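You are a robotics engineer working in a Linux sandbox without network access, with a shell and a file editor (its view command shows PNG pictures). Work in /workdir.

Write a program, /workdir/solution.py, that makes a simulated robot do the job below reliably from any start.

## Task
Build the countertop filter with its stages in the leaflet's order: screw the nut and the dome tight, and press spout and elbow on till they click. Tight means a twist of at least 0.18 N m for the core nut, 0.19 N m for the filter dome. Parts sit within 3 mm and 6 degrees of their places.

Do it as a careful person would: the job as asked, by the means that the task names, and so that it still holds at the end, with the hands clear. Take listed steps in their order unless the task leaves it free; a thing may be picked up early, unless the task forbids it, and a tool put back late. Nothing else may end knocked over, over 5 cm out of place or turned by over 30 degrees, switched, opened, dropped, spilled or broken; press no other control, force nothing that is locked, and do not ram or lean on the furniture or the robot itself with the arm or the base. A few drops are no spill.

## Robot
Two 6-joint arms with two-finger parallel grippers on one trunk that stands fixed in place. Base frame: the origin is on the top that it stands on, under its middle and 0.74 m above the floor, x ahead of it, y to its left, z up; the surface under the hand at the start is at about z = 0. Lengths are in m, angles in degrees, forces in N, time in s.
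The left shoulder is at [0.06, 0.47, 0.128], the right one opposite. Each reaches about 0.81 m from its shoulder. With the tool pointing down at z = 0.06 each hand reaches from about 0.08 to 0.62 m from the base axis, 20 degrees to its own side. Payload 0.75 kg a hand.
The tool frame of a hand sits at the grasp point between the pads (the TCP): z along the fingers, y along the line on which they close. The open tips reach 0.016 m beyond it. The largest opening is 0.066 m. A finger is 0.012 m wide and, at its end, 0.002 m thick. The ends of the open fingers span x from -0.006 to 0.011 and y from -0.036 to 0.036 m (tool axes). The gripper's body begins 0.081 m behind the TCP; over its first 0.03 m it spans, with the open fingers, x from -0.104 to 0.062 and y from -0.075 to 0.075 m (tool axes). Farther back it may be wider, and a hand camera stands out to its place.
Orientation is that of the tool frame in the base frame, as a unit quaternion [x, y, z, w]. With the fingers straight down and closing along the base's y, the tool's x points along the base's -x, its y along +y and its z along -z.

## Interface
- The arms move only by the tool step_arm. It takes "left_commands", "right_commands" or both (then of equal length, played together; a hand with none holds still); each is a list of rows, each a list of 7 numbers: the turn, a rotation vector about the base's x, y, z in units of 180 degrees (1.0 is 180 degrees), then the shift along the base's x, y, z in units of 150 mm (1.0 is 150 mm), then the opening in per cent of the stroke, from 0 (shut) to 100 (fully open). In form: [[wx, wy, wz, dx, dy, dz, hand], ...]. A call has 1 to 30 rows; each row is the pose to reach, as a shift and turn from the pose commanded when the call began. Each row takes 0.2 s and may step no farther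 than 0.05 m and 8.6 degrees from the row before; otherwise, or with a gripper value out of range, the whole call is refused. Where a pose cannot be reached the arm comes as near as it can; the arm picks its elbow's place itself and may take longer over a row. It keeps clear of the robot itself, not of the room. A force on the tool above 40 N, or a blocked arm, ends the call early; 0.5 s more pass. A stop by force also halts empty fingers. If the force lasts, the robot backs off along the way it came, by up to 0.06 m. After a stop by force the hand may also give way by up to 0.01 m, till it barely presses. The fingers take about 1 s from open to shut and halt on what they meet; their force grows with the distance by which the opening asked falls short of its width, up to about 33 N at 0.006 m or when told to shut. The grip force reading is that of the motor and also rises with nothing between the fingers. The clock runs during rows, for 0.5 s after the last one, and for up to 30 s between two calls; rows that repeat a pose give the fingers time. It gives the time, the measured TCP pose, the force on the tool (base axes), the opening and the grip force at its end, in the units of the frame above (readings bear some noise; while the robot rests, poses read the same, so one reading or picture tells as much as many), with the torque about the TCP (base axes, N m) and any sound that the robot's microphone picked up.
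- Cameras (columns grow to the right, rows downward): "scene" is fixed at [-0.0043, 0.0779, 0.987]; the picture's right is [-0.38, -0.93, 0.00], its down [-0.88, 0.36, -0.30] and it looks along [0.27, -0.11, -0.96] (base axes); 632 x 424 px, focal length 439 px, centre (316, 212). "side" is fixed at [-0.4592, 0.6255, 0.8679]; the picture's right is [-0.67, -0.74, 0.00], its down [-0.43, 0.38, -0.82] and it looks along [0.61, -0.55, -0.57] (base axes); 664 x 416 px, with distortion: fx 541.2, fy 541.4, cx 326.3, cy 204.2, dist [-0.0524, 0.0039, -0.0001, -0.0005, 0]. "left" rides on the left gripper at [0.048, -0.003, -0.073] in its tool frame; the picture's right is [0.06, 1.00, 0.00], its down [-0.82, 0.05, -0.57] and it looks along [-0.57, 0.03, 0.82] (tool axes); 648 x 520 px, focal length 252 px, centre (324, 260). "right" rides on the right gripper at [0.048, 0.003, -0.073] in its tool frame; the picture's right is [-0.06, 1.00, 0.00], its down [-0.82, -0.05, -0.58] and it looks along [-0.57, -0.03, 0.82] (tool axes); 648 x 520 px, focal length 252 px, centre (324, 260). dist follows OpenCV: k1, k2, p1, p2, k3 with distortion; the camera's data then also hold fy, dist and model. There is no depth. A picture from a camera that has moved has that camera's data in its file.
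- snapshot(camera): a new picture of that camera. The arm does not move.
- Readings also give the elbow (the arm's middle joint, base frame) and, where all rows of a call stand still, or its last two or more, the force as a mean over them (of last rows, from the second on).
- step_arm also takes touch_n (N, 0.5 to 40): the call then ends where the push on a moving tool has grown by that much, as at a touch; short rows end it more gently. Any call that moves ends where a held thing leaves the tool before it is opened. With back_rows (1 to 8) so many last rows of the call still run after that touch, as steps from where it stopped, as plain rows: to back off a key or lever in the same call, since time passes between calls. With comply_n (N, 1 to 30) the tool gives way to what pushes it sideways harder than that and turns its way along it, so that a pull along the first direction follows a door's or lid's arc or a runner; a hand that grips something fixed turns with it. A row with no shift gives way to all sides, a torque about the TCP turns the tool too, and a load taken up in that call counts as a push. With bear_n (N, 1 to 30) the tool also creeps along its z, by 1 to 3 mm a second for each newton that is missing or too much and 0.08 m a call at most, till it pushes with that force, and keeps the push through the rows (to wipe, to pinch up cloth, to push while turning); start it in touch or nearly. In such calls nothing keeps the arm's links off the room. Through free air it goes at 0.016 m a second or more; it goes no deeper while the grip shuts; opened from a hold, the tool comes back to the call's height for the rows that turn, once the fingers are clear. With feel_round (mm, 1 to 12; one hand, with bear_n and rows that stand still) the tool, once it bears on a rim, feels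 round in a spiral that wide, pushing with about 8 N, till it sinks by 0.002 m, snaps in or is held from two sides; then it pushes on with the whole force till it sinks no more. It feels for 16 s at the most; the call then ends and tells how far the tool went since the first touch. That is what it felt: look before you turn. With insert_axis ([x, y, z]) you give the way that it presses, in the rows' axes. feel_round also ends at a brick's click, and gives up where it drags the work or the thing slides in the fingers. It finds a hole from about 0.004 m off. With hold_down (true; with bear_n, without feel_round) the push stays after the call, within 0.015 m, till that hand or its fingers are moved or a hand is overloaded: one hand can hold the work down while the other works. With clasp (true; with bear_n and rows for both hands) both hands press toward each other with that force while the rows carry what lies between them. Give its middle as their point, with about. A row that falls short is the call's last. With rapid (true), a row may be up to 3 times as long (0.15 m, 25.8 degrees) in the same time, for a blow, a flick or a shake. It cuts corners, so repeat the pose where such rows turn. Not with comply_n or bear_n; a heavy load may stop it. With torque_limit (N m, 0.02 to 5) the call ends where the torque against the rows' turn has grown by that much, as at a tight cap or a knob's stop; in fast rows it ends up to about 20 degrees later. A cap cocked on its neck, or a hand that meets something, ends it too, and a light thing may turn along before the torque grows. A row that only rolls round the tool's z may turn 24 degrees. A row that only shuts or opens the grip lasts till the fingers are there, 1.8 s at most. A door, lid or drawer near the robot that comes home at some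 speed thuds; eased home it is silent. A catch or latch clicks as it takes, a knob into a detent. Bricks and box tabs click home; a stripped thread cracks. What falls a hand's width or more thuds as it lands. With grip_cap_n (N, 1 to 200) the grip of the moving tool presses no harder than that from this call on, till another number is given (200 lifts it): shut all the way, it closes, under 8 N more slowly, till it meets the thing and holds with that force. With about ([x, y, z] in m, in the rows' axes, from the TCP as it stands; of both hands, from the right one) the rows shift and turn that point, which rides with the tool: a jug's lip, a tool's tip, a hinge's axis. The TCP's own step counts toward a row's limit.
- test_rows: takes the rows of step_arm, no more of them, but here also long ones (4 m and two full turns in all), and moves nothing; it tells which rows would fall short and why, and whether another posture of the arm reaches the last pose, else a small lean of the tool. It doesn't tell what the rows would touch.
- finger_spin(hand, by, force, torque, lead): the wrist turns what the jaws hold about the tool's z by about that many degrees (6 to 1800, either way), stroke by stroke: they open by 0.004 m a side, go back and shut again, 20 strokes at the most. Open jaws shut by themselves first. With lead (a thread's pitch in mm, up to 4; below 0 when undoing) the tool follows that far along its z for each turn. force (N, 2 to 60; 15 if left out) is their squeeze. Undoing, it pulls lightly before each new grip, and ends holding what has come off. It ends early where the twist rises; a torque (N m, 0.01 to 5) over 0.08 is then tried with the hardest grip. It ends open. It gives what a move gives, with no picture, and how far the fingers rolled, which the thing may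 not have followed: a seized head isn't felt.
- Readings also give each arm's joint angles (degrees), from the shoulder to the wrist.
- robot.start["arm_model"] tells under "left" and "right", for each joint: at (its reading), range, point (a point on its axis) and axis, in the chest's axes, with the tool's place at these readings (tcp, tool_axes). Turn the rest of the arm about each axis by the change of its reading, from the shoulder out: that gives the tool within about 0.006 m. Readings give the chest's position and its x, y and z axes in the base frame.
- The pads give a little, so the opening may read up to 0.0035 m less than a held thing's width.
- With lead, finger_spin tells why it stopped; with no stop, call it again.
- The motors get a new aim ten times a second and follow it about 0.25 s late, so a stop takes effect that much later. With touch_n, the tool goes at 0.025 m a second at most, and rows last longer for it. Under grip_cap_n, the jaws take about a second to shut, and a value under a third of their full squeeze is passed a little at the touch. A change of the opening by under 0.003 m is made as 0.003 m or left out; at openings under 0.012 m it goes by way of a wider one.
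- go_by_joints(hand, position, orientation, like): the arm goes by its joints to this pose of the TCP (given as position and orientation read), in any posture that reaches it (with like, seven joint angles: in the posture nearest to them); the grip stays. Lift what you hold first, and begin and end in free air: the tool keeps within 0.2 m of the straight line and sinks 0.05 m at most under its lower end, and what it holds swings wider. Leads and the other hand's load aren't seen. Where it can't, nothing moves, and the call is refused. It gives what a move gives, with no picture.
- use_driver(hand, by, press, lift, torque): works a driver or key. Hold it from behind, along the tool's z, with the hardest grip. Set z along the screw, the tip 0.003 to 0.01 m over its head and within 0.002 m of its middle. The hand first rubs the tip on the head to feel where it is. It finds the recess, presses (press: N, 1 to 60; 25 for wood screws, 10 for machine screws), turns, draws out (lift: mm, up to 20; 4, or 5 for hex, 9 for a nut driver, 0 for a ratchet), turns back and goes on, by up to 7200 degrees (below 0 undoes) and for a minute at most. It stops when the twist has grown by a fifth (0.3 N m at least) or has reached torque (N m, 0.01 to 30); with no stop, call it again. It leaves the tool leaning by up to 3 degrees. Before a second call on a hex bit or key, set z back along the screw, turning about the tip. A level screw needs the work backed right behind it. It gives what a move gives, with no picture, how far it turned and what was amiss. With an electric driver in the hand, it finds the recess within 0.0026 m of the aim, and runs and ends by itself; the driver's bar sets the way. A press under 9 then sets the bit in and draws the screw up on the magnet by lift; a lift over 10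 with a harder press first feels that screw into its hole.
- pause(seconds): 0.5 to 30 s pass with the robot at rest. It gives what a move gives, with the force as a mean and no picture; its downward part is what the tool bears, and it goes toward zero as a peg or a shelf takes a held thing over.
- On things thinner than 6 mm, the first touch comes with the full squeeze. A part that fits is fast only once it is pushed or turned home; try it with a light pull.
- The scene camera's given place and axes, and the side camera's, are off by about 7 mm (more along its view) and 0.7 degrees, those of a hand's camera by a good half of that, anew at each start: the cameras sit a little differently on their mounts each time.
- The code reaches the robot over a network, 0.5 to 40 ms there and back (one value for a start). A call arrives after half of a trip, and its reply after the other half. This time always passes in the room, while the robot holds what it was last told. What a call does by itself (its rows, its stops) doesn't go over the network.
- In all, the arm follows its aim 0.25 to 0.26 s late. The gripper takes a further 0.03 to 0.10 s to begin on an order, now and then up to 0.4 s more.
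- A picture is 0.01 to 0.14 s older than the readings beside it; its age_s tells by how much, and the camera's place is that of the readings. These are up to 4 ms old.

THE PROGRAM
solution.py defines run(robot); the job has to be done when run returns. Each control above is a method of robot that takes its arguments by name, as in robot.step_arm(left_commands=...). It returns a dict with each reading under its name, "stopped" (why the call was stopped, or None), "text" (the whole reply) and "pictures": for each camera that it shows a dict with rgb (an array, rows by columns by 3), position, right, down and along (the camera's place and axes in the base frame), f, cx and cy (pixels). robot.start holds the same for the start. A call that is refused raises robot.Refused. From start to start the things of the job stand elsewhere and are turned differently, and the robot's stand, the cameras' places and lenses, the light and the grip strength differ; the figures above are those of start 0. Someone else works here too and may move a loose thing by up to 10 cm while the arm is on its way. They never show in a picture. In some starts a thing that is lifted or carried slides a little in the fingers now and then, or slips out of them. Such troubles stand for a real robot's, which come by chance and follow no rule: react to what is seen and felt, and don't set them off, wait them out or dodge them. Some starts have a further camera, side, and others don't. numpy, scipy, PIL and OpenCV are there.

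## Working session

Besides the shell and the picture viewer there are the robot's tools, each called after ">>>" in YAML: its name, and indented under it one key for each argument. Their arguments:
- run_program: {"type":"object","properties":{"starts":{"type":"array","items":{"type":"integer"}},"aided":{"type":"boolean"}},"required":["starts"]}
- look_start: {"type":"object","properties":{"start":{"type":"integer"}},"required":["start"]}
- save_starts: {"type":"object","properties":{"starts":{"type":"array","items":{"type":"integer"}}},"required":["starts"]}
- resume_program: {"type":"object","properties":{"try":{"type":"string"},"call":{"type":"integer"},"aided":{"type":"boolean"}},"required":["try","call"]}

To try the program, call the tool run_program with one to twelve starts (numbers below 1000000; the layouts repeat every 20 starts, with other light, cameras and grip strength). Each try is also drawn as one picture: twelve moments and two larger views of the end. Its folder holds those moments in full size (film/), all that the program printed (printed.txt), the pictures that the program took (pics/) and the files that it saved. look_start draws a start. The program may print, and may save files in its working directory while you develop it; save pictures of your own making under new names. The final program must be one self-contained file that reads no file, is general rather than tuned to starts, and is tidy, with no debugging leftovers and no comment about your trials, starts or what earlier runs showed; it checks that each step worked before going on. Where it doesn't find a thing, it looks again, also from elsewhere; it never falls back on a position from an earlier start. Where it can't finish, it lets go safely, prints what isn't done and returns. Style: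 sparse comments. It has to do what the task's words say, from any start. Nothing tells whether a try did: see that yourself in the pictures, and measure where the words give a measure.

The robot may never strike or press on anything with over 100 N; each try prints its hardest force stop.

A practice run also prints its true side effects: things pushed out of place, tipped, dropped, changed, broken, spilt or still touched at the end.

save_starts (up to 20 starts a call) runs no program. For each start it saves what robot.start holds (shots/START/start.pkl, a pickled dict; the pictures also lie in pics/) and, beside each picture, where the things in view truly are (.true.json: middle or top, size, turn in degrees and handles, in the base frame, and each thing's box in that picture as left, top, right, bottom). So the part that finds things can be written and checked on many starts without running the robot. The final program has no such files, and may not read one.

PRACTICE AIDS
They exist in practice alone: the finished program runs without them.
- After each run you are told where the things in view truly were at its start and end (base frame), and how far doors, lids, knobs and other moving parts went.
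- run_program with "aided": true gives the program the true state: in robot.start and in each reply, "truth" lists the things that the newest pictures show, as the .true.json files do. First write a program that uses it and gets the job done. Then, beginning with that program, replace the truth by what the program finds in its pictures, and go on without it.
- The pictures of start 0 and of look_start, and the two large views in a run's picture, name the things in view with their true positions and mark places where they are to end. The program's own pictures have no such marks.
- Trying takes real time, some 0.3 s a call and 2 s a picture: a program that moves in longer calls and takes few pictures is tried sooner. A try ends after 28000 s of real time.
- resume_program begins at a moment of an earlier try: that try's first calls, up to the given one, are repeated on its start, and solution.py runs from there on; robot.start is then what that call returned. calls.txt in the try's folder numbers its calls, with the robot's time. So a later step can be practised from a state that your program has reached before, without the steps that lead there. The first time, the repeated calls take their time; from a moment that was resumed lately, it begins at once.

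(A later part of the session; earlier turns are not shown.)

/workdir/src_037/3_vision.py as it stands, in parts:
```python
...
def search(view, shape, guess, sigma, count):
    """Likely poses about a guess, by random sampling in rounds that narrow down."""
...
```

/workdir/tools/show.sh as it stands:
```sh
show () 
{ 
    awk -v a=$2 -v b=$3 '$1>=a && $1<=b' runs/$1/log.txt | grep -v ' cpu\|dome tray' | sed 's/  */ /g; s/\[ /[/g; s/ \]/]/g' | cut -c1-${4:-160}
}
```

>>> run_program:
  starts: [40,41,42,43,44,45,46,47,48,49,50,51]

```text
start 40: the program ran to its end; ended at 1342 s after 846 calls; force stops 0; side effects: none; picture: runs/037_start40/film.png
truly, at the start (base frame, m): filter base middle [0.24, -0.061, 0.082], turned 132.0 degrees; core seal middle [0.297, 0.189, 0.014], turned 87.0 degrees; sediment stage middle [0.344, 0.121, 0.014], turned 87.0 degrees; alloy stage middle [0.261, 0.256, 0.014], turned 87.0 degrees; carbon stage middle [0.417, 0.182, 0.014], turned 87.0 degrees; mineral stage middle [0.254, 0.126, 0.014], turned 87.0 degrees; stone stage middle [0.351, 0.251, 0.014], turned 87.0 degrees; pressure plate middle [0.216, -0.244, 0.016], turned 93.0 degrees; core nut middle [0.219, -0.309, 0.011], turned -87.0 degrees; filter dome middle [0.371, -0.251, 0.086], turned -87.0 degrees; spout middle [0.349, -0.362, 0.075], turned -87.0 degrees; inlet elbow middle [0.258, -0.373, 0.021], turned -87.0 degrees; stage tray middle [0.342, 0.186, 0.007], turned -93.0 degrees; countertop filter leaflet middle [0.595, -0.055, 0.133], turned -90.0 degrees; dome tray middle [0.304, -0.304, 0.016], turned -87.0 degrees; red tea towel middle [0.336, 0.425, 0.022], its own corners [[0.377, 0.407, 0.001], [0.431, 0.338, 0.044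], [0.276, 0.401, 0.001], [0.337, 0.542, 0.001]], 21% lying open
truly, at the end (base frame, m): filter base middle [0.273, -0.038, 0.082], turned 150.0 degrees; core seal middle [0.273, -0.038, 0.04], turned -16.0 degrees; sediment stage middle [0.273, -0.038, 0.052], turned -160.0 degrees; alloy stage middle [0.273, -0.038, 0.072], turned -36.0 degrees; carbon stage middle [0.273, -0.038, 0.092], turned -45.0 degrees; mineral stage middle [0.274, -0.038, 0.112], turned -36.0 degrees; stone stage middle [0.273, -0.038, 0.132], turned -55.0 degrees; pressure plate middle [0.273, -0.038, 0.146], turned 124.0 degrees; core nut middle [0.273, -0.038, 0.157], turned -80.0 degrees; filter dome middle [0.273, -0.038, 0.106], turned 17.0 degrees; spout middle [0.243, 0.033, 0.102], turned 150.0 degrees; inlet elbow middle [0.325, -0.091, 0.047], turned 148.0 degrees; red tea towel middle [0.336, 0.425, 0.022], its own corners [[0.377, 0.407, 0.001], [0.431, 0.338, 0.044], [0.276, 0.401, 0.001], [0.337, 0.542, 0.001]], 21% lying open; dome tray middle [0.302, -0.304, 0.016], turned -87.0 degrees; stage tray middle [0.342, 0.186, 0.007], turned -93.0 degrees

start 41: the program ran to its end; ended at 1033 s after 645 calls; force stops 0; side effects: none; picture: runs/037_start41/film.png
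truly, at the start (base frame, m): filter base middle [0.337, -0.115, 0.082], turned -154.0 degrees; core seal middle [0.285, 0.145, 0.014], turned 90.0 degrees; sediment stage middle [0.335, 0.08, 0.014], turned 90.0 degrees; alloy stage middle [0.245, 0.21, 0.014], turned 90.0 degrees; carbon stage middle [0.405, 0.145, 0.014], turned 90.0 degrees; mineral stage middle [0.245, 0.08, 0.014], turned 90.0 degrees; stone stage middle [0.335, 0.21, 0.014], turned 90.0 degrees; pressure plate middle [0.23, -0.3, 0.016], turned 95.0 degrees; core nut middle [0.236, -0.365, 0.011], turned -85.0 degrees; filter dome middle [0.385, -0.3, 0.086], turned -85.0 degrees; spout middle [0.368, -0.413, 0.075], turned -84.0 degrees; inlet elbow middle [0.277, -0.427, 0.021], turned -85.0 degrees; stage tray middle [0.33, 0.145, 0.007], turned -90.0 degrees; dome tray middle [0.32, -0.357, 0.016], turned -85.0 degrees; countertop filter leaflet middle [0.587, -0.102, 0.133], turned -91.0 degrees; red tea towel middle [0.336, 0.375, 0.022], its own corners [[0.376, 0.357, 0.001], [0.431, 0.288, 0.044], [0.276, 0.351, 0.001], [0.336, 0.492, 0.001]], 21% lying open
truly, at the end (base frame, m): filter base middle [0.337, -0.115, 0.082], turned -154.0 degrees; core seal middle [0.337, -0.115, 0.04], turned -160.0 degrees; sediment stage middle [0.338, -0.115, 0.052], turned -180.0 degrees; alloy stage middle [0.337, -0.115, 0.072], turned -170.0 degrees; carbon stage middle [0.337, -0.115, 0.092], turned -44.0 degrees; mineral stage middle [0.337, -0.115, 0.112], turned -149.0 degrees; stone stage middle [0.337, -0.115, 0.132], turned -174.0 degrees; pressure plate middle [0.337, -0.115, 0.146], turned 94.0 degrees; core nut middle [0.337, -0.115, 0.157], turned 46.0 degrees; filter dome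 middle [0.337, -0.115, 0.106], turned 13.0 degrees; spout middle [0.261, -0.101, 0.102], turned -153.0 degrees; inlet elbow middle [0.41, -0.102, 0.047], turned -155.0 degrees; red tea towel middle [0.336, 0.375, 0.022], its own corners [[0.376, 0.357, 0.001], [0.431, 0.288, 0.044], [0.276, 0.351, 0.001], [0.336, 0.492, 0.001]], 21% lying open; dome tray middle [0.322, -0.357, 0.016], turned -84.0 degrees; stage tray middle [0.33, 0.145, 0.007], turned -90.0 degrees

start 42: the program ran to its end; ended at 1080 s after 643 calls; force stops 0; side effects: none; picture: runs/037_start42/film.png
truly, at the start (base frame, m): filter base middle [0.182, -0.033, 0.082], turned -22.0 degrees; core seal middle [0.235, 0.245, 0.014], turned 90.0 degrees; sediment stage middle [0.285, 0.18, 0.014], turned 90.0 degrees; alloy stage middle [0.195, 0.31, 0.014], turned 90.0 degrees; carbon stage middle [0.355, 0.245, 0.014], turned 90.0 degrees; mineral stage middle [0.195, 0.18, 0.014], turned 90.0 degrees; stone stage middle [0.285, 0.31, 0.014], turned 90.0 degrees; pressure plate middle [0.195, -0.19, 0.016], turned 90.0 degrees; core nut middle [0.195, -0.255, 0.011], turned -90.0 degrees; filter dome middle [0.35, -0.205, 0.086], turned -90.0 degrees; spout middle [0.322, -0.315, 0.075], turned -90.0 degrees; inlet elbow middle [0.23, -0.321, 0.021], turned -90.0 degrees; countertop filter leaflet middle [0.546, 0.043, 0.133], turned -90.0 degrees; stage tray middle [0.28, 0.245, 0.007], turned -90.0 degrees; red tea towel middle [0.286, 0.475, 0.022], its own corners [[0.327, 0.457, 0.001], [0.381, 0.388, 0.044], [0.226, 0.451, 0.001], [0.287, 0.592, 0.001]], 21% lying open; dome tray middle [0.28, -0.255, 0.016], turned -90.0 degrees
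truly, at the end (base frame, m): filter base middle [0.18, -0.033, 0.082], turned -21.0 degrees; core seal middle [0.18, -0.034, 0.04], turned -131.0 degrees; sediment stage middle [0.18, -0.033, 0.052], turned -40.0 degrees; alloy stage middle [0.18, -0.033, 0.072], turned -20.0 degrees; carbon stage middle [0.18, -0.033, 0.092], turned -59.0 degrees; mineral stage middle [0.181, -0.034, 0.112], turned -40.0 degrees; stone stage middle [0.181, -0.034, 0.132], turned -69.0 degrees; pressure plate middle [0.18, -0.033, 0.146], turned 101.0 degrees; core nut middle [0.18, -0.033, 0.157], turned -91.0 degrees; filter dome middle [0.18, -0.033, 0.106], turned -42.0 degrees; spout middle [0.222, -0.098, 0.102], turned -21.0 degrees; inlet elbow middle [0.121, 0.011, 0.047], turned -21.0 degrees; red tea towel middle [0.286, 0.475, 0.022], its own corners [[0.327, 0.457, 0.001], [0.381, 0.388, 0.044], [0.226, 0.451, 0.001], [0.287, 0.592, 0.001]], 21% lying open; dome tray middle [0.279, -0.255, 0.016], turned -90.0 degrees; stage tray middle [0.28, 0.245, 0.007], turned -90.0 degrees

start 43: the program ran to its end; ended at 1232 s after 780 calls; force stops 0; side effects: none; picture: runs/037_start43/film.png
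truly, at the start (base frame, m): filter base middle [0.214, 0.047, 0.082], turned -37.0 degrees; core seal middle [0.235, 0.295, 0.014], turned 90.0 degrees; sediment stage middle [0.285, 0.23, 0.014], turned 90.0 degrees; alloy stage middle [0.195, 0.36, 0.014], turned 90.0 degrees; carbon stage middle [0.355, 0.295, 0.014], turned 90.0 degrees; mineral stage middle [0.195, 0.23, 0.014], turned 90.0 degrees; stone stage middle [0.285, 0.36, 0.014], turned 90.0 degrees; pressure plate middle [0.182, -0.144, 0.016], turned 89.0 degrees; core nut middle [0.18, -0.209, 0.011], turned -91.0 degrees; filter dome middle [0.336, -0.161, 0.086], turned -91.0 degrees; spout middle [0.306, -0.271, 0.075], turned -91.0 degrees; inlet elbow middle [0.214, -0.275, 0.021], turned -91.0 degrees; red tea towel middle [0.286, 0.525, 0.022], its own corners [[0.327, 0.507, 0.001], [0.381, 0.438, 0.044], [0.226, 0.501, 0.001], [0.287, 0.642, 0.001]], 21% lying open; stage tray middle [0.28, 0.295, 0.007], turned -90.0 degrees; dome tray middle [0.265, -0.21, 0.016], turned -91.0 degrees; countertop filter leaflet middle [0.54, 0.104, 0.133], turned -89.0 degrees
truly, at the end (base frame, m): filter base middle [0.211, 0.041, 0.082], turned -34.0 degrees; core seal middle [0.211, 0.041, 0.04], turned 80.0 degrees; sediment stage middle [0.211, 0.041, 0.052], turned 92.0 degrees; alloy stage middle [0.211, 0.041, 0.072], turned 155.0 degrees; carbon stage middle [0.211, 0.041, 0.092], turned -74.0 degrees; mineral stage middle [0.211, 0.041, 0.112], turned -138.0 degrees; stone stage middle [0.211, 0.041, 0.132], turned 141.0 degrees; pressure plate middle [0.211, 0.042, 0.146], turned 89.0 degrees; core nut middle [0.211, 0.041, 0.157], turned -91.0 degrees; filter dome middle [0.211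, 0.041, 0.106], turned -33.0 degrees; spout middle [0.237, -0.031, 0.102], turned -34.0 degrees; inlet elbow middle [0.164, 0.098, 0.047], turned -38.0 degrees; red tea towel middle [0.286, 0.525, 0.022], its own corners [[0.327, 0.507, 0.001], [0.381, 0.438, 0.044], [0.226, 0.501, 0.001], [0.287, 0.642, 0.001]], 21% lying open; stage tray middle [0.28, 0.295, 0.007], turned -90.0 degrees; dome tray middle [0.264, -0.21, 0.016], turned -91.0 degrees

start 44: the program ran to its end; ended at 1090 s after 688 calls; force stops 0; side effects: none; picture: runs/037_start44/film.png
truly, at the start (base frame, m): filter base middle [0.355, -0.043, 0.082], turned 96.0 degrees; core seal middle [0.298, 0.195, 0.014], turned 89.0 degrees; sediment stage middle [0.347, 0.13, 0.014], turned 89.0 degrees; alloy stage middle [0.259, 0.261, 0.014], turned 89.0 degrees; carbon stage middle [0.418, 0.193, 0.014], turned 89.0 degrees; mineral stage middle [0.257, 0.131, 0.014], turned 89.0 degrees; stone stage middle [0.349, 0.26, 0.014], turned 89.0 degrees; pressure plate middle [0.235, -0.239, 0.016], turned 83.0 degrees; core nut middle [0.228, -0.304, 0.011], turned -97.0 degrees; filter dome middle [0.388, -0.273, 0.086], turned -97.0 degrees; spout middle [0.347, -0.379, 0.075], turned -97.0 degrees; inlet elbow middle [0.255, -0.374, 0.021], turned -97.0 degrees; stage tray middle [0.343, 0.195, 0.007], turned -91.0 degrees; countertop filter leaflet middle [0.595, -0.055, 0.133], turned -90.0 degrees; dome tray middle [0.312, -0.314, 0.016], turned -97.0 degrees; red tea towel middle [0.336, 0.425, 0.022], its own corners [[0.377, 0.407, 0.001], [0.431, 0.338, 0.044], [0.276, 0.401, 0.001], [0.337, 0.542, 0.001]], 21% lying open
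truly, at the end (base frame, m): filter base middle [0.351, -0.042, 0.082], turned 95.0 degrees; core seal middle [0.352, -0.042, 0.04], turned 168.0 degrees; sediment stage middle [0.352, -0.042, 0.052], turned 178.0 degrees; alloy stage middle [0.352, -0.042, 0.072], turned -172.0 degrees; carbon stage middle [0.352, -0.042, 0.092], turned -75.0 degrees; mineral stage middle [0.351, -0.042, 0.112], turned -151.0 degrees; stone stage middle [0.352, -0.042, 0.132], turned -171.0 degrees; pressure plate middle [0.351, -0.042, 0.146], turned 83.0 degrees; core nut middle [0.351, -0.042, 0.157], turned -107.0 degrees; filter dome middle [0.351, -0.042, 0.106], turned -2.0 degrees; spout middle [0.391, 0.024, 0.102], turned 96.0 degrees; inlet elbow middle [0.338, -0.114, 0.047], turned 95.0 degrees; red tea towel middle [0.336, 0.425, 0.022], its own corners [[0.377, 0.407, 0.001], [0.431, 0.338, 0.044], [0.276, 0.401, 0.001], [0.337, 0.542, 0.001]], 21% lying open; dome tray middle [0.313, -0.314, 0.016], turned -97.0 degrees; stage tray middle [0.343, 0.195, 0.007], turned -91.0 degrees

start 45: the program ran to its end; ended at 1128 s after 721 calls; force stops 1, the hardest at 44 N; side effects: none; picture: runs/037_start45/film.png
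truly, at the start (base frame, m): filter base middle [0.255, -0.07, 0.082], turned 84.0 degrees; core seal middle [0.286, 0.186, 0.014], turned 91.0 degrees; sediment stage middle [0.338, 0.122, 0.014], turned 91.0 degrees; alloy stage middle [0.245, 0.25, 0.014], turned 91.0 degrees; carbon stage middle [0.406, 0.188, 0.014], turned 91.0 degrees; mineral stage middle [0.248, 0.12, 0.014], turned 91.0 degrees; stone stage middle [0.335, 0.252, 0.014], turned 91.0 degrees; pressure plate middle [0.234, -0.253, 0.016], turned 95.0 degrees; core nut middle [0.239, -0.317, 0.011], turned -85.0 degrees; filter dome middle [0.39, -0.254, 0.086], turned -85.0 degrees; spout middle [0.371, -0.366, 0.075], turned -85.0 degrees; inlet elbow middle [0.28, -0.38, 0.021], turned -85.0 degrees; stage tray middle [0.331, 0.187, 0.007], turned -89.0 degrees; dome tray middle [0.324, -0.31, 0.016], turned -85.0 degrees; countertop filter leaflet middle [0.586, -0.034, 0.133], turned -88.0 degrees; red tea towel middle [0.336, 0.425, 0.022], its own corners [[0.376, 0.407, 0.001], [0.431, 0.338, 0.044], [0.276, 0.401, 0.001], [0.336, 0.542, 0.001]], 21% lying open
truly, at the end (base frame, m): filter base middle [0.251, -0.072, 0.082], turned 85.0 degrees; core seal middle [0.252, -0.072, 0.04], turned -18.0 degrees; sediment stage middle [0.251, -0.072, 0.052], turned -28.0 degrees; alloy stage middle [0.251, -0.072, 0.072], turned -50.0 degrees; carbon stage middle [0.251, -0.072, 0.092], turned -57.0 degrees; mineral stage middle [0.251, -0.072, 0.112], turned -48.0 degrees; stone stage middle [0.251, -0.072, 0.132], turned -68.0 degrees; pressure plate middle [0.251, -0.072, 0.146], turned 105.0 degrees; core nut middle [0.251, -0.072, 0.157], turned -84.0 degrees; filter dome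 middle [0.251, -0.072, 0.106], turned -54.0 degrees; spout middle [0.302, -0.014, 0.102], turned 84.0 degrees; inlet elbow middle [0.226, -0.141, 0.047], turned 86.0 degrees; red tea towel middle [0.336, 0.425, 0.022], its own corners [[0.376, 0.407, 0.001], [0.431, 0.338, 0.044], [0.276, 0.401, 0.001], [0.336, 0.542, 0.001]], 21% lying open; dome tray middle [0.323, -0.31, 0.016], turned -85.0 degrees; stage tray middle [0.331, 0.187, 0.007], turned -89.0 degrees

start 46: the program ran to its end; ended at 1136 s after 740 calls; force stops 0; side effects: none; picture: runs/037_start46/film.png
truly, at the start (base frame, m): filter base middle [0.306, -0.059, 0.082], turned -97.0 degrees; core seal middle [0.285, 0.195, 0.014], turned 90.0 degrees; sediment stage middle [0.335, 0.13, 0.014], turned 90.0 degrees; alloy stage middle [0.245, 0.26, 0.014], turned 90.0 degrees; carbon stage middle [0.405, 0.195, 0.014], turned 90.0 degrees; mineral stage middle [0.245, 0.13, 0.014], turned 90.0 degrees; stone stage middle [0.335, 0.26, 0.014], turned 90.0 degrees; pressure plate middle [0.23, -0.239, 0.016], turned 94.0 degrees; core nut middle [0.234, -0.304, 0.011], turned -86.0 degrees; filter dome middle [0.385, -0.243, 0.086], turned -86.0 degrees; spout middle [0.365, -0.355, 0.075], turned -86.0 degrees; inlet elbow middle [0.274, -0.367, 0.021], turned -86.0 degrees; stage tray middle [0.33, 0.195, 0.007], turned -90.0 degrees; countertop filter leaflet middle [0.58, -0.047, 0.133], turned -89.0 degrees; dome tray middle [0.319, -0.298, 0.016], turned -86.0 degrees; red tea towel middle [0.336, 0.425, 0.022], its own corners [[0.377, 0.407, 0.001], [0.431, 0.338, 0.044], [0.276, 0.401, 0.001], [0.337, 0.542, 0.001]], 21% lying open
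truly, at the end (base frame, m): filter base middle [0.303, -0.058, 0.082], turned -95.0 degrees; core seal middle [0.304, -0.058, 0.04], turned 162.0 degrees; sediment stage middle [0.303, -0.059, 0.052], turned -178.0 degrees; alloy stage middle [0.303, -0.058, 0.072], turned -50.0 degrees; carbon stage middle [0.303, -0.058, 0.092], turned -69.0 degrees; mineral stage middle [0.303, -0.058, 0.112], turned -147.0 degrees; stone stage middle [0.303, -0.058, 0.132], turned -70.0 degrees; pressure plate middle [0.304, -0.059, 0.146], turned 105.0 degrees; core nut middle [0.303, -0.058, 0.157], turned -85.0 degrees; filter dome middle [0.303, -0.058, 0.106], turned -16.0 degrees; spout middle [0.252, -0.119, 0.102], turned -89.0 degrees; inlet elbow middle [0.329, 0.011, 0.047], turned -92.0 degrees; red tea towel middle [0.336, 0.425, 0.022], its own corners [[0.377, 0.407, 0.001], [0.431, 0.338, 0.044], [0.276, 0.401, 0.001], [0.337, 0.542, 0.001]], 21% lying open; dome tray middle [0.32, -0.297, 0.016], turned -86.0 degrees; stage tray middle [0.33, 0.195, 0.007], turned -90.0 degrees

start 47: the program ran to its end; ended at 1078 s after 705 calls; force stops 0; side effects: none; picture: runs/037_start47/film.png
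truly, at the start (base frame, m): filter base middle [0.221, -0.039, 0.082], turned -111.0 degrees; core seal middle [0.285, 0.195, 0.014], turned 90.0 degrees; sediment stage middle [0.335, 0.13, 0.014], turned 90.0 degrees; alloy stage middle [0.245, 0.26, 0.014], turned 90.0 degrees; carbon stage middle [0.405, 0.195, 0.014], turned 90.0 degrees; mineral stage middle [0.245, 0.13, 0.014], turned 90.0 degrees; stone stage middle [0.335, 0.26, 0.014], turned 90.0 degrees; pressure plate middle [0.22, -0.253, 0.016], turned 91.0 degrees; core nut middle [0.221, -0.318, 0.011], turned -89.0 degrees; filter dome middle [0.375, -0.266, 0.086], turned -89.0 degrees; spout middle [0.348, -0.377, 0.075], turned -89.0 degrees; inlet elbow middle [0.256, -0.383, 0.021], turned -89.0 degrees; stage tray middle [0.33, 0.195, 0.007], turned -90.0 degrees; red tea towel middle [0.336, 0.425, 0.022], its own corners [[0.376, 0.407, 0.001], [0.431, 0.338, 0.044], [0.276, 0.401, 0.001], [0.336, 0.542, 0.001]], 21% lying open; countertop filter leaflet middle [0.581, -0.103, 0.133], turned -91.0 degrees; dome tray middle [0.306, -0.317, 0.016], turned -89.0 degrees
truly, at the end (base frame, m): filter base middle [0.22, -0.039, 0.082], turned -111.0 degrees; core seal middle [0.22, -0.038, 0.04], turned -20.0 degrees; sediment stage middle [0.22, -0.038, 0.052], turned -22.0 degrees; alloy stage middle [0.22, -0.038, 0.072], turned -32.0 degrees; carbon stage middle [0.221, -0.039, 0.092], turned -78.0 degrees; mineral stage middle [0.221, -0.038, 0.112], turned -63.0 degrees; stone stage middle [0.22, -0.039, 0.132], turned -70.0 degrees; pressure plate middle [0.221, -0.039, 0.146], turned 111.0 degrees; core nut middle [0.22, -0.039, 0.157], turned -61.0 degrees; filter dome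 middle [0.22, -0.039, 0.106], turned 20.0 degrees; spout middle [0.155, -0.081, 0.102], turned -110.0 degrees; inlet elbow middle [0.264, 0.021, 0.047], turned -108.0 degrees; red tea towel middle [0.336, 0.425, 0.022], its own corners [[0.376, 0.407, 0.001], [0.431, 0.338, 0.044], [0.276, 0.401, 0.001], [0.336, 0.542, 0.001]], 21% lying open; dome tray middle [0.306, -0.316, 0.016], turned -89.0 degrees; stage tray middle [0.33, 0.195, 0.007], turned -90.0 degrees

start 48: the program ran to its end; ended at 1171 s after 712 calls; force stops 0; side effects: none; picture: runs/037_start48/film.png
truly, at the start (base frame, m): filter base middle [0.226, -0.062, 0.082], turned 5.0 degrees; core seal middle [0.285, 0.195, 0.014], turned 90.0 degrees; sediment stage middle [0.335, 0.13, 0.014], turned 90.0 degrees; alloy stage middle [0.245, 0.26, 0.014], turned 90.0 degrees; carbon stage middle [0.405, 0.195, 0.014], turned 90.0 degrees; mineral stage middle [0.245, 0.13, 0.014], turned 90.0 degrees; stone stage middle [0.335, 0.26, 0.014], turned 90.0 degrees; pressure plate middle [0.232, -0.238, 0.016], turned 87.0 degrees; core nut middle [0.229, -0.303, 0.011], turned -93.0 degrees; filter dome middle [0.386, -0.261, 0.086], turned -93.0 degrees; spout middle [0.353, -0.369, 0.075], turned -92.0 degrees; inlet elbow middle [0.261, -0.371, 0.021], turned -93.0 degrees; stage tray middle [0.33, 0.195, 0.007], turned -90.0 degrees; red tea towel middle [0.336, 0.425, 0.022], its own corners [[0.377, 0.407, 0.001], [0.431, 0.338, 0.044], [0.276, 0.401, 0.001], [0.337, 0.542, 0.001]], 21% lying open; countertop filter leaflet middle [0.595, -0.055, 0.133], turned -90.0 degrees; dome tray middle [0.314, -0.307, 0.016], turned -93.0 degrees
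truly, at the end (base frame, m): filter base middle [0.227, -0.062, 0.082], turned 5.0 degrees; core seal middle [0.226, -0.062, 0.04], turned -19.0 degrees; sediment stage middle [0.226, -0.062, 0.052], turned -60.0 degrees; alloy stage middle [0.227, -0.063, 0.072], turned 173.0 degrees; carbon stage middle [0.227, -0.062, 0.092], turned -82.0 degrees; mineral stage middle [0.227, -0.063, 0.112], turned -70.0 degrees; stone stage middle [0.226, -0.062, 0.132], turned -59.0 degrees; pressure plate middle [0.227, -0.062, 0.146], turned 107.0 degrees; core nut middle [0.227, -0.062, 0.157], turned -63.0 degrees; filter dome middle [0.227, -0.062, 0.106], turned -12.0 degrees; spout middle [0.292, -0.103, 0.102], turned 6.0 degrees; inlet elbow middle [0.154, -0.048, 0.047], turned 6.0 degrees; red tea towel middle [0.336, 0.425, 0.022], its own corners [[0.377, 0.407, 0.001], [0.431, 0.338, 0.044], [0.276, 0.401, 0.001], [0.337, 0.542, 0.001]], 21% lying open; dome tray middle [0.313, -0.306, 0.016], turned -93.0 degrees; stage tray middle [0.331, 0.195, 0.007], turned -90.0 degrees

start 49: the program ran to its end; ended at 1031 s after 637 calls; force stops 0; side effects: none; picture: runs/037_start49/film.png
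truly, at the start (base frame, m): filter base middle [0.3, -0.057, 0.082], turned 130.0 degrees; core seal middle [0.298, 0.198, 0.014], turned 91.0 degrees; sediment stage middle [0.35, 0.134, 0.014], turned 91.0 degrees; alloy stage middle [0.257, 0.262, 0.014], turned 91.0 degrees; carbon stage middle [0.418, 0.2, 0.014], turned 91.0 degrees; mineral stage middle [0.26, 0.132, 0.014], turned 91.0 degrees; stone stage middle [0.347, 0.264, 0.014], turned 91.0 degrees; pressure plate middle [0.244, -0.247, 0.016], turned 91.0 degrees; core nut middle [0.245, -0.312, 0.011], turned -89.0 degrees; filter dome middle [0.399, -0.259, 0.086], turned -89.0 degrees; spout middle [0.373, -0.37, 0.075], turned -89.0 degrees; inlet elbow middle [0.281, -0.377, 0.021], turned -89.0 degrees; stage tray middle [0.343, 0.199, 0.007], turned -89.0 degrees; countertop filter leaflet middle [0.595, -0.055, 0.133], turned -90.0 degrees; dome tray middle [0.33, -0.311, 0.016], turned -89.0 degrees; red tea towel middle [0.336, 0.425, 0.022], its own corners [[0.377, 0.407, 0.001], [0.431, 0.338, 0.044], [0.276, 0.401, 0.001], [0.337, 0.542, 0.001]], 21% lying open
truly, at the end (base frame, m): filter base middle [0.298, -0.057, 0.082], turned 131.0 degrees; core seal middle [0.298, -0.057, 0.04], turned -168.0 degrees; sediment stage middle [0.299, -0.057, 0.052], turned 180.0 degrees; alloy stage middle [0.299, -0.057, 0.072], turned -169.0 degrees; carbon stage middle [0.299, -0.057, 0.092], turned -59.0 degrees; mineral stage middle [0.299, -0.057, 0.112], turned -148.0 degrees; stone stage middle [0.299, -0.057, 0.132], turned -177.0 degrees; pressure plate middle [0.299, -0.057, 0.146], turned 103.0 degrees; core nut middle [0.298, -0.057, 0.157], turned -88.0 degrees; filter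 dome middle [0.298, -0.057, 0.106], turned -35.0 degrees; spout middle [0.292, 0.02, 0.102], turned 132.0 degrees; inlet elbow middle [0.33, -0.124, 0.047], turned 131.0 degrees; red tea towel middle [0.336, 0.425, 0.022], its own corners [[0.377, 0.407, 0.001], [0.431, 0.338, 0.044], [0.276, 0.401, 0.001], [0.337, 0.542, 0.001]], 21% lying open; dome tray middle [0.33, -0.312, 0.016], turned -89.0 degrees; stage tray middle [0.34, 0.2, 0.007], turned -89.0 degrees

start 50: the program ran to its end; ended at 1142 s after 645 calls; force stops 0; side effects: none; picture: runs/037_start50/film.png
truly, at the start (base frame, m): filter base middle [0.366, -0.062, 0.082], turned 30.0 degrees; core seal middle [0.285, 0.195, 0.014], turned 90.0 degrees; sediment stage middle [0.335, 0.13, 0.014], turned 90.0 degrees; alloy stage middle [0.245, 0.26, 0.014], turned 90.0 degrees; carbon stage middle [0.405, 0.195, 0.014], turned 90.0 degrees; mineral stage middle [0.245, 0.13, 0.014], turned 90.0 degrees; stone stage middle [0.335, 0.26, 0.014], turned 90.0 degrees; pressure plate middle [0.237, -0.252, 0.016], turned 88.0 degrees; core nut middle [0.235, -0.317, 0.011], turned -92.0 degrees; filter dome middle [0.391, -0.271, 0.086], turned -92.0 degrees; spout middle [0.36, -0.381, 0.075], turned -91.0 degrees; inlet elbow middle [0.268, -0.384, 0.021], turned -92.0 degrees; stage tray middle [0.33, 0.195, 0.007], turned -90.0 degrees; dome tray middle [0.32, -0.319, 0.016], turned -92.0 degrees; red tea towel middle [0.336, 0.425, 0.022], its own corners [[0.376, 0.407, 0.001], [0.431, 0.338, 0.044], [0.276, 0.401, 0.001], [0.336, 0.542, 0.001]], 21% lying open; countertop filter leaflet middle [0.592, -0.049, 0.133], turned -89.0 degrees
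truly, at the end (base frame, m): filter base middle [0.396, -0.05, 0.082], turned 53.0 degrees; core seal middle [0.396, -0.05, 0.04], turned -147.0 degrees; sediment stage middle [0.396, -0.051, 0.052], turned -138.0 degrees; alloy stage middle [0.396, -0.051, 0.072], turned -140.0 degrees; carbon stage middle [0.396, -0.051, 0.092], turned -27.0 degrees; mineral stage middle [0.396, -0.051, 0.112], turned -115.0 degrees; stone stage middle [0.396, -0.051, 0.132], turned -37.0 degrees; pressure plate middle [0.397, -0.05, 0.146], turned 111.0 degrees; core nut middle [0.396, -0.05, 0.157], turned -78.0 degrees; filter dome middle [0.396, -0.05, 0.106], turned 5.0 degrees; spout middle [0.36, -0.381, 0.075], turned -91.0 degrees; inlet elbow middle [0.268, -0.384, 0.021], turned -92.0 degrees; red tea towel middle [0.336, 0.425, 0.022], its own corners [[0.376, 0.407, 0.001], [0.431, 0.338, 0.044], [0.276, 0.401, 0.001], [0.336, 0.542, 0.001]], 21% lying open; dome tray middle [0.32, -0.32, 0.016], turned -92.0 degrees; stage tray middle [0.33, 0.195, 0.007], turned -90.0 degrees
Not done: spout, inlet elbow (the spout is not to be seen).

start 51: the program ran to its end; ended at 1065 s after 679 calls; force stops 0; side effects: none; picture: runs/037_start51/film.png
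truly, at the start (base frame, m): filter base middle [0.312, -0.046, 0.082], turned 148.0 degrees; core seal middle [0.285, 0.195, 0.014], turned 90.0 degrees; sediment stage middle [0.335, 0.13, 0.014], turned 90.0 degrees; alloy stage middle [0.245, 0.26, 0.014], turned 90.0 degrees; carbon stage middle [0.405, 0.195, 0.014], turned 90.0 degrees; mineral stage middle [0.245, 0.13, 0.014], turned 90.0 degrees; stone stage middle [0.335, 0.26, 0.014], turned 90.0 degrees; pressure plate middle [0.213, -0.239, 0.016], turned 95.0 degrees; core nut middle [0.219, -0.304, 0.011], turned -85.0 degrees; filter dome middle [0.369, -0.24, 0.086], turned -85.0 degrees; spout middle [0.351, -0.352, 0.075], turned -85.0 degrees; inlet elbow middle [0.26, -0.366, 0.021], turned -85.0 degrees; stage tray middle [0.33, 0.195, 0.007], turned -90.0 degrees; countertop filter leaflet middle [0.583, -0.032, 0.133], turned -88.0 degrees; dome tray middle [0.304, -0.296, 0.016], turned -85.0 degrees; red tea towel middle [0.336, 0.425, 0.022], its own corners [[0.377, 0.407, 0.001], [0.431, 0.338, 0.044], [0.276, 0.401, 0.001], [0.337, 0.542, 0.001]], 21% lying open
truly, at the end (base frame, m): filter base middle [0.311, -0.046, 0.082], turned 148.0 degrees; core seal middle [0.311, -0.047, 0.04], turned 170.0 degrees; sediment stage middle [0.311, -0.047, 0.052], turned -180.0 degrees; alloy stage middle [0.311, -0.047, 0.072], turned 180.0 degrees; carbon stage middle [0.311, -0.046, 0.092], turned -58.0 degrees; mineral stage middle [0.311, -0.046, 0.112], turned -142.0 degrees; stone stage middle [0.312, -0.046, 0.132], turned -171.0 degrees; pressure plate middle [0.311, -0.046, 0.146], turned 103.0 degrees; core nut middle [0.311, -0.046, 0.157], turned -84.0 degrees; filter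 dome middle [0.311, -0.046, 0.106], turned -7.0 degrees; spout middle [0.283, 0.026, 0.102], turned 149.0 degrees; inlet elbow middle [0.36, -0.101, 0.047], turned 145.0 degrees; red tea towel middle [0.336, 0.425, 0.022], its own corners [[0.377, 0.407, 0.001], [0.431, 0.338, 0.044], [0.276, 0.401, 0.001], [0.337, 0.542, 0.001]], 21% lying open; dome tray middle [0.304, -0.296, 0.016], turned -85.0 degrees; stage tray middle [0.33, 0.195, 0.007], turned -90.0 degrees
```

```bash
cd /workdir; for d in runs/037_*; do echo "== $d"; grep 'TROUBLE\|   press \|>> \|askew\|seek\|see spout' $d/log.txt | sed 's/  */ /g' | cut -c1-120 | grep -v 'the torque\|heard: snap' | head -24; done
```

```text
== runs/037_start40
 69 113.7 press 45.05 lean -0.0 aim -1.00
 86 140.4 TROUBLE the sediment stage is not where it was
586 883.0 TROUBLE the fingers did not close on the filter dome
702 1101.4 askew 1.01
845 1336.8 askew 0.71
== runs/037_start41
 7 27.7 >> step_arm ['left hand out of reach, approached as far as the arm can: row 11 (row 11: the arm is stretched; sh
 57 98.7 press 43.78 lean -0.7 aim -0.93
584 905.3 askew 0.59
630 986.5 askew 0.61
== runs/037_start42
 66 111.0 press 44.02 lean 0.2 aim -1.02
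552 844.0 see spout: the spout is not to be seen
584 909.7 askew 5.65
627 1013.7 askew 0.78
== runs/037_start43
 75 112.9 press 46.09 lean 2.3 aim -1.24
 88 128.8 press 43.85 lean -11.3 aim -0.06
101 144.8 press 42.91 lean -11.1 aim 1.11
315 469.7 see spout: the spout is not to be seen
317 472.8 see spout: the spout is not to be seen
459 678.8 TROUBLE the fingers did not close on the core nut
640 950.8 see spout: the spout is not to be seen
673 1021.6 askew 3.11
731 1133.8 askew 4.08
749 1180.2 askew 6.60
762 1199.7 askew 2.99
== runs/037_start44
 55 96.4 press 43.63 lean -1.0 aim -0.90
625 967.2 askew 0.75
687 1083.1 askew 0.05
== runs/037_start45
 53 96.4 press 132.88 lean 13.6 aim -2.43
 69 115.9 press 129.33 lean -13.3 aim -1.04
 86 135.9 press 128.65 lean -13.6 aim 0.38
112 169.4 >> step_arm ['stopped in row 3 (left hand): the force on the tool passed its limit at 44 N (the readings are f
639 992.5 askew 9.28
720 1121.8 askew 0.19
== runs/037_start46
 91 132.6 press 44.67 lean -0.6 aim -0.93
603 898.9 see spout: the spout is not to be seen
655 990.6 askew 3.05
710 1079.0 askew 3.38
726 1108.5 askew 1.36
== runs/037_start47
 61 103.5 press 45.72 lean 0.5 aim -1.05
602 885.3 see spout: the spout is not to be seen
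645 964.6 askew 2.02
689 1040.0 askew 1.91
== runs/037_start48
 54 97.0 press 45.44 lean -0.1 aim -0.99
115 184.9 TROUBLE the alloy stage is not where it was
130 217.7 TROUBLE the fingers are held up above the alloy stage
605 929.6 see spout: the spout is not to be seen
637 1003.3 askew 40.72
653 1042.2 askew 0.77
696 1136.2 askew 0.40
== runs/037_start49
 62 106.9 press 45.45 lean 0.2 aim -1.03
266 430.5 see spout: the spout is not to be seen
533 838.7 see spout: the spout is not to be seen
571 914.3 askew 0.35
636 1024.9 askew 1.09
== runs/037_start50
 60 103.3 press 44.90 lean 0.4 aim -1.04
510 793.2 TROUBLE the fingers did not close on the filter dome
560 875.8 see spout: the spout is not to be seen
564 884.5 TROUBLE there is no room to grasp the spout
574 913.3 TROUBLE there is no room to grasp the spout
586 943.5 TROUBLE there is no room to grasp the spout
594 969.3 seek: the spout is not to be seen on the base
604 998.9 see spout: the right arm finds no place to look from
606 1005.9 TROUBLE the spout is not to be seen
612 1033.7 seek: the spout is not to be seen on the base
622 1062.4 see spout: the right arm finds no place to look from
624 1070.3 TROUBLE the spout is not to be seen
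630 1097.4 seek: the spout is not to be seen on the base
640 1122.6 see spout: the right arm finds no place to look from
642 1129.3 TROUBLE the spout is not to be seen
== runs/037_start51
 55 98.9 press 46.13 lean -0.3 aim -0.97
604 924.5 askew 5.57
665 1035.0 askew 1.89
```

```bash
cd /workdir; for r in 037_start40 037_start50; do echo == $r; grep ' base q' runs/$r/log.txt | python3 -c "
import sys,re
last=None
for l in sys.stdin:
    n=re.findall(r'-?\d+\.?\d*',l); call=int(n[0]); p=[float(x) for x in re.search(r'\[([^\]]*)\]',l).group(1).split()]; yaw=float(re.search(r'yaw (\S+)',l).group(1))
    if last and (abs(p[0]-last[0])+abs(p[1]-last[1])>4 or abs(yaw-last[2])>2): print(call,p[:2],yaw,'from',last)
    last=(p[0],p[1],yaw)
"; grep '=====' runs/$r/log.txt | awk '{printf "%s:%s%s ", $1,$4,$6}'; echo; done
```

```text
== 037_start40
8 [239.2, -69.23] 131.1 from (231.12, -53.92, 131.7)
286 [233.38, -55.24] 131.1 from (239.01, -67.87, 131.7)
288 [236.57, -65.76] 131.1 from (233.38, -55.24, 131.1)
290 [241.07, -67.66] 133.3 from (236.57, -65.76, 131.1)
595 [273.59, -46.12] 149.1 from (240.44, -68.71, 130.5)
18:core 40:coreabove 82:sediment 92:sediment 122:sedimentabove 141:alloy 165:alloyabove 181:carbon 204:carbonabove 218:mineral 236:mineralabove 251:stone 268:stoneabove 302:pressure 334:pressureabove 348:core 369:coreabove 475:coresnug 485:filter 512:filterabove 621:filtersnug 631:spout 651:spout 702:spout 729:inlet 759:inletabove 845:inletloose 
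== 037_start50
8 [377.58, -72.57] 30.4 from (365.69, -59.38, 30.1)
242 [361.2, -54.94] 28.0 from (375.97, -72.44, 30.3)
244 [374.39, -71.83] 28.1 from (361.2, -54.94, 28.0)
497 [365.95, -70.59] 11.9 from (375.35, -70.98, 28.4)
519 [405.84, -57.34] 48.9 from (365.95, -70.59, 11.9)
536 [407.75, -59.34] 51.4 from (405.77, -56.94, 48.8)
18:core 35:coreabove 71:sediment 89:sedimentabove 106:alloy 122:alloyabove 137:carbon 154:carbonabove 168:mineral 187:mineralabove 203:stone 223:stoneabove 258:pressure 280:pressureabove 293:core 310:coreabove 403:coresnug 433:coresnug 446:filter 462:filterabove 543:filtersnug 556:spout 568:spout 580:spout 
```

```bash
cd /workdir; . tools/show.sh; show 037_start50 478 545 175 | grep -v 'spot\|travel' | sed 's/; the commanded pose is now the measured one//'; echo; show 037_start40 560 600 175 | grep -v 'spot\|travel'
```

```text
478 749.7 lower 12.92 push 0.1 [-0.77 0.07] [-0.2 0.11 -0.01] [-0.8 0.5 2.5] 57.00
479 751.1 lower 6.44 push -1.1 [-0.36 0.56] [0.17 -0.26 0.27] [-1.5 -4.2 -0.2] 57.00
480 752.4 lower 2.05 push 0.2 [-0.14 -0.78] [0.01 0.19 0.02] [2.4 2.9 4.3] 57.00
481 753.5 lower 2.03 push 1.5 [-0.23 -0.78] [-0.04 0.06 -0.15] [-0.9 1. 3.5] 57.00
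484 755.4 base q 0.88 n 40 c 0.28 [375.35 -70.98 -0.09] tilt [0.03 0.02] yaw 28.4 moved [0.26 0.49 -0.09]
484 755.4 seated q 0.88 n 60 c 0.68 [374.4 -71.29 31.52] tilt [-0. -0.] yaw 28.4 off [-0.95 -0.3 7.6] [0. -0. -0.]
485 758.0 settle 1 [0.31 0.28 -0.49] [-0.15 0.15 0.19]
490 764.0 settle 3 [0.6 0.37 0.07] [0.3 0.24 0.37]
492 766.4 grip [372.99 -72.94 182.55] tilt [0.17 -0.45] j5 -164.2 [7.5 9.8 4.6] [-0.14, 0.17, 0.04] w 56.7 push 0.0
493 767.9 push [372.99 -73.04 182.45] tilt [0.17 -0.45] j5 -164.2 [-2.4 -3.2 3.8] [0.17, -0.15, 0.0] w 56.7 push 8.9
494 773.4 turned [365.99 -73.38 179.06] tilt [-2.06 -1.62] j5 164.2 [-1.4 -0.2 8.7] [-0.22, 0.18, 0.13] w 56.4 push 8.9
497 775.3 (wide search, near had 0.21)
497 775.3 base q 0.95 n 115 c 0.31 [365.95 -70.59 0.13] tilt [-0.05 -0.09] yaw 11.9 moved [-9.4 0.39 0.22]
497 775.3 seated q 0.98 n 54 c 0.80 [365.43 -70.23 28.5] tilt [-0. 0.] yaw 11.9 off [-0.52 0.36 4.37] [-0. -0. -0.]
503 783.3 settle 5 [1.04 -0.3 1.74] [0.09 -0.02 -0.41]
508 790.8 settle 3 [0.27 -0.3 0.54] [0.13 -0.3 0.38]
510 793.2 grip [364.86 -71.52 185.5] tilt [-0.26 -0.23] j5 -164.9 [0.7 0.5 3.2] [-0.11, 0.06, -0.11] w 0.0 push 0.0
510 793.2 TROUBLE the fingers did not close on the filter dome
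517 806.3 base [406.02 -58.45 0.] 49.41 [0.39, 0.57, 0.52]
517 806.3 inlet elbow [278. -394.] 0.31
519 819.4 base q 0.99 n 107 c 0.25 [405.84 -57.34 -0.54] tilt [0.01 -0.] yaw 48.9 moved [-0.18 1.11 -0.54]
519 819.4 seated q 0.93 n 56 c 0.65 [405.23 -57.4 26.76] tilt [-0. -0.] yaw 48.9 off [-0.61 -0.06 3.3] [0. -0. -0.]
519 819.4 come to filter dome right [0.03]
521 823.6 base q 0.97 n 40 c 0.28 [405.69 -57.1 -0.29] tilt [0.01 0.01] yaw 48.8 moved [-0.15 0.25 0.25]
521 823.6 seated q 0.98 n 66 c 0.65 [404.92 -57.42 27.46] tilt [-0. -0.] yaw 48.8 off [-0.77 -0.32 3.75] [0. -0. -0.]
522 823.6 base q 0.97 n 40 c 0.28 [405.77 -56.94 -0.24] tilt [0.01 0.01] yaw 48.8 moved [0.08 0.16 0.05]
522 823.6 seated q 1.00 n 66 c 0.67 [405.05 -57.33 27.37] tilt [-0. -0.] yaw 48.8 off [-0.72 -0.39 3.61] [0. -0. -0.]
524 828.2 settle 2 [-0.07 -0.73 1.79] [-0.27 -0.2 -0.04]
529 834.1 settle 3 [-0.38 0.2 1.47] [-0.24 0.36 -0.21]
531 836.5 grip [404.21 -58.29 183.69] tilt [0.25 0.2] j5 -165.2 [-8.8 -11.5 -0.8] [0.33, 0.1, 0.07] w 56.7 push 0.0
532 838.0 push [404.41 -58.3 183.57] tilt [0.33 0.35] j5 -165.1 [5.1 4.6 14.6] [-0.21, 0.13, 0.05] w 56.7 push 8.9
533 845.3 >> step_arm ['stopped in row 26 (right hand): the torque grew by the amount asked']
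533 845.3 turned [407.96 -59.5 179.84] tilt [-0.84 -1.68] j5 110.5 [-10.7 -13.1 -2.2] [0.3, -0.28, -0.41] w 56.7 push 0.0
536 847.2 base q 0.99 n 118 c 0.32 [407.75 -59.34 0.31] tilt [-0.01 -0.03] yaw 51.4 moved [1.98 -2.4 0.54]
536 847.2 seated q 0.96 n 57 c 0.82 [407.32 -59.07 24.84] tilt [-0. 0.] yaw 51.4 off [-0.43 0.27 0.54] [-0. -0. 0.]
542 853.6 settle 5 [-0.64 1.04 -1.01] [0.15 -0.09 0.27]
543 854.6 ===== filter dome snug
544 856.0 grip [408.28 -60.26 186.61] tilt [-0.19 -0.09] j5 109.6 [-11.6 -13.7 -5.7] [0.53, -0.44, 0.04] w 56.7 push 0.0
545 857.8 push [408.19 -60.38 186.29] tilt [-0.08 0.1] j5 109.7 [-7.5 -7.6 4.6] [0.24, 0.01, 0.03] w 56.7 push 11.8

560 844.4 settle 4 [0.05 -0.28 -0.9] [0.37 -0.19 0.2]
565 851.6 settle 3 [-0.25 0.5 0.56] [-0.2 -0.1 0.12]
567 853.9 grip [235.6 -71.87 181.97] tilt [-0.25 0.26] j5 -164.1 [1.3 2.2 -0.1] [0.13, 0.32, 0.0] w 56.6 push 0.0
568 855.5 push [235.7 -71.87 181.87] tilt [-0.25 0.26] j5 -164.1 [-1.9 -2.6 7.1] [0.23, 0.2, -0.01] w 56.6 push 8.9
569 863.8 turned [236.88 -73.04 177.17] tilt [0.35 0.4] j5 164.8 [-1.7 -4. -0.6] [0.22, 0.01, 0.15] w 56.3 push 8.9
572 865.6 base q 1.00 n 86 c 0.30 [240.44 -68.71 -0.3] tilt [0.03 -0.23] yaw 130.5 moved [2.46 -0.59 -0.15]
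572 865.6 seated q 0.98 n 50 c 0.77 [240.36 -69.75 24.77] tilt [-0. -0.] yaw 130.5 off [-0.07 -1.04 1.07] [0. -0. 0.]
578 872.2 settle 5 [-4.92 3.1 -0.44] [0.09 0.31 0.61]
584 880.5 settle 4 [0.31 -0.23 0.38] [0.07 -0.13 -0.11]
586 883.0 grip [242.2 -74.76 184.16] tilt [0.07 -0.48] j5 -165.7 [0.5 -3.3 -0.6] [0.02, 0.03, 0.06] w 0.0 push 0.0
586 883.0 TROUBLE the fingers did not close on the filter dome
593 896.6 base [273.02 -46.22 -0.] 149.40 [0.44, 0.49, 0.37]
593 896.6 inlet elbow [254. -376.] 0.28
595 910.1 base q 0.99 n 137 c 0.25 [273.59 -46.12 -0.19] tilt [-0.04 -0.05] yaw 149.1 moved [0.57 0.1 -0.19]
595 910.1 seated q 0.97 n 58 c 0.38 [273.07 -46.49 24.78] tilt [-0. -0.] yaw 149.1 off [-0.52 -0.37 0.97] [0. -0. 0.]
595 910.1 come to filter dome right [0.03]
597 916.1 base q 0.98 n 102 c 0.27 [273.51 -45.49 -0.14] tilt [-0.01 -0.06] yaw 149.1 moved [-0.08 0.63 0.05]
597 916.1 seated q 0.98 n 65 c 0.44 [272.92 -45.7 24.67] tilt [-0. -0.] yaw 149.1 off [-0.59 -0.21 0.81] [0. -0. -0.]
598 916.1 base q 0.99 n 102 c 0.27 [273.5 -45.52 -0.15] tilt [0.03 -0.06] yaw 149.1 moved [-0.01 -0.02 -0.02]
598 916.1 seated q 0.98 n 65 c 0.45 [272.9 -45.78 24.73] tilt [-0. -0.] yaw 149.1 off [-0.6 -0.26 0.88] [0. -0. 0.]
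```

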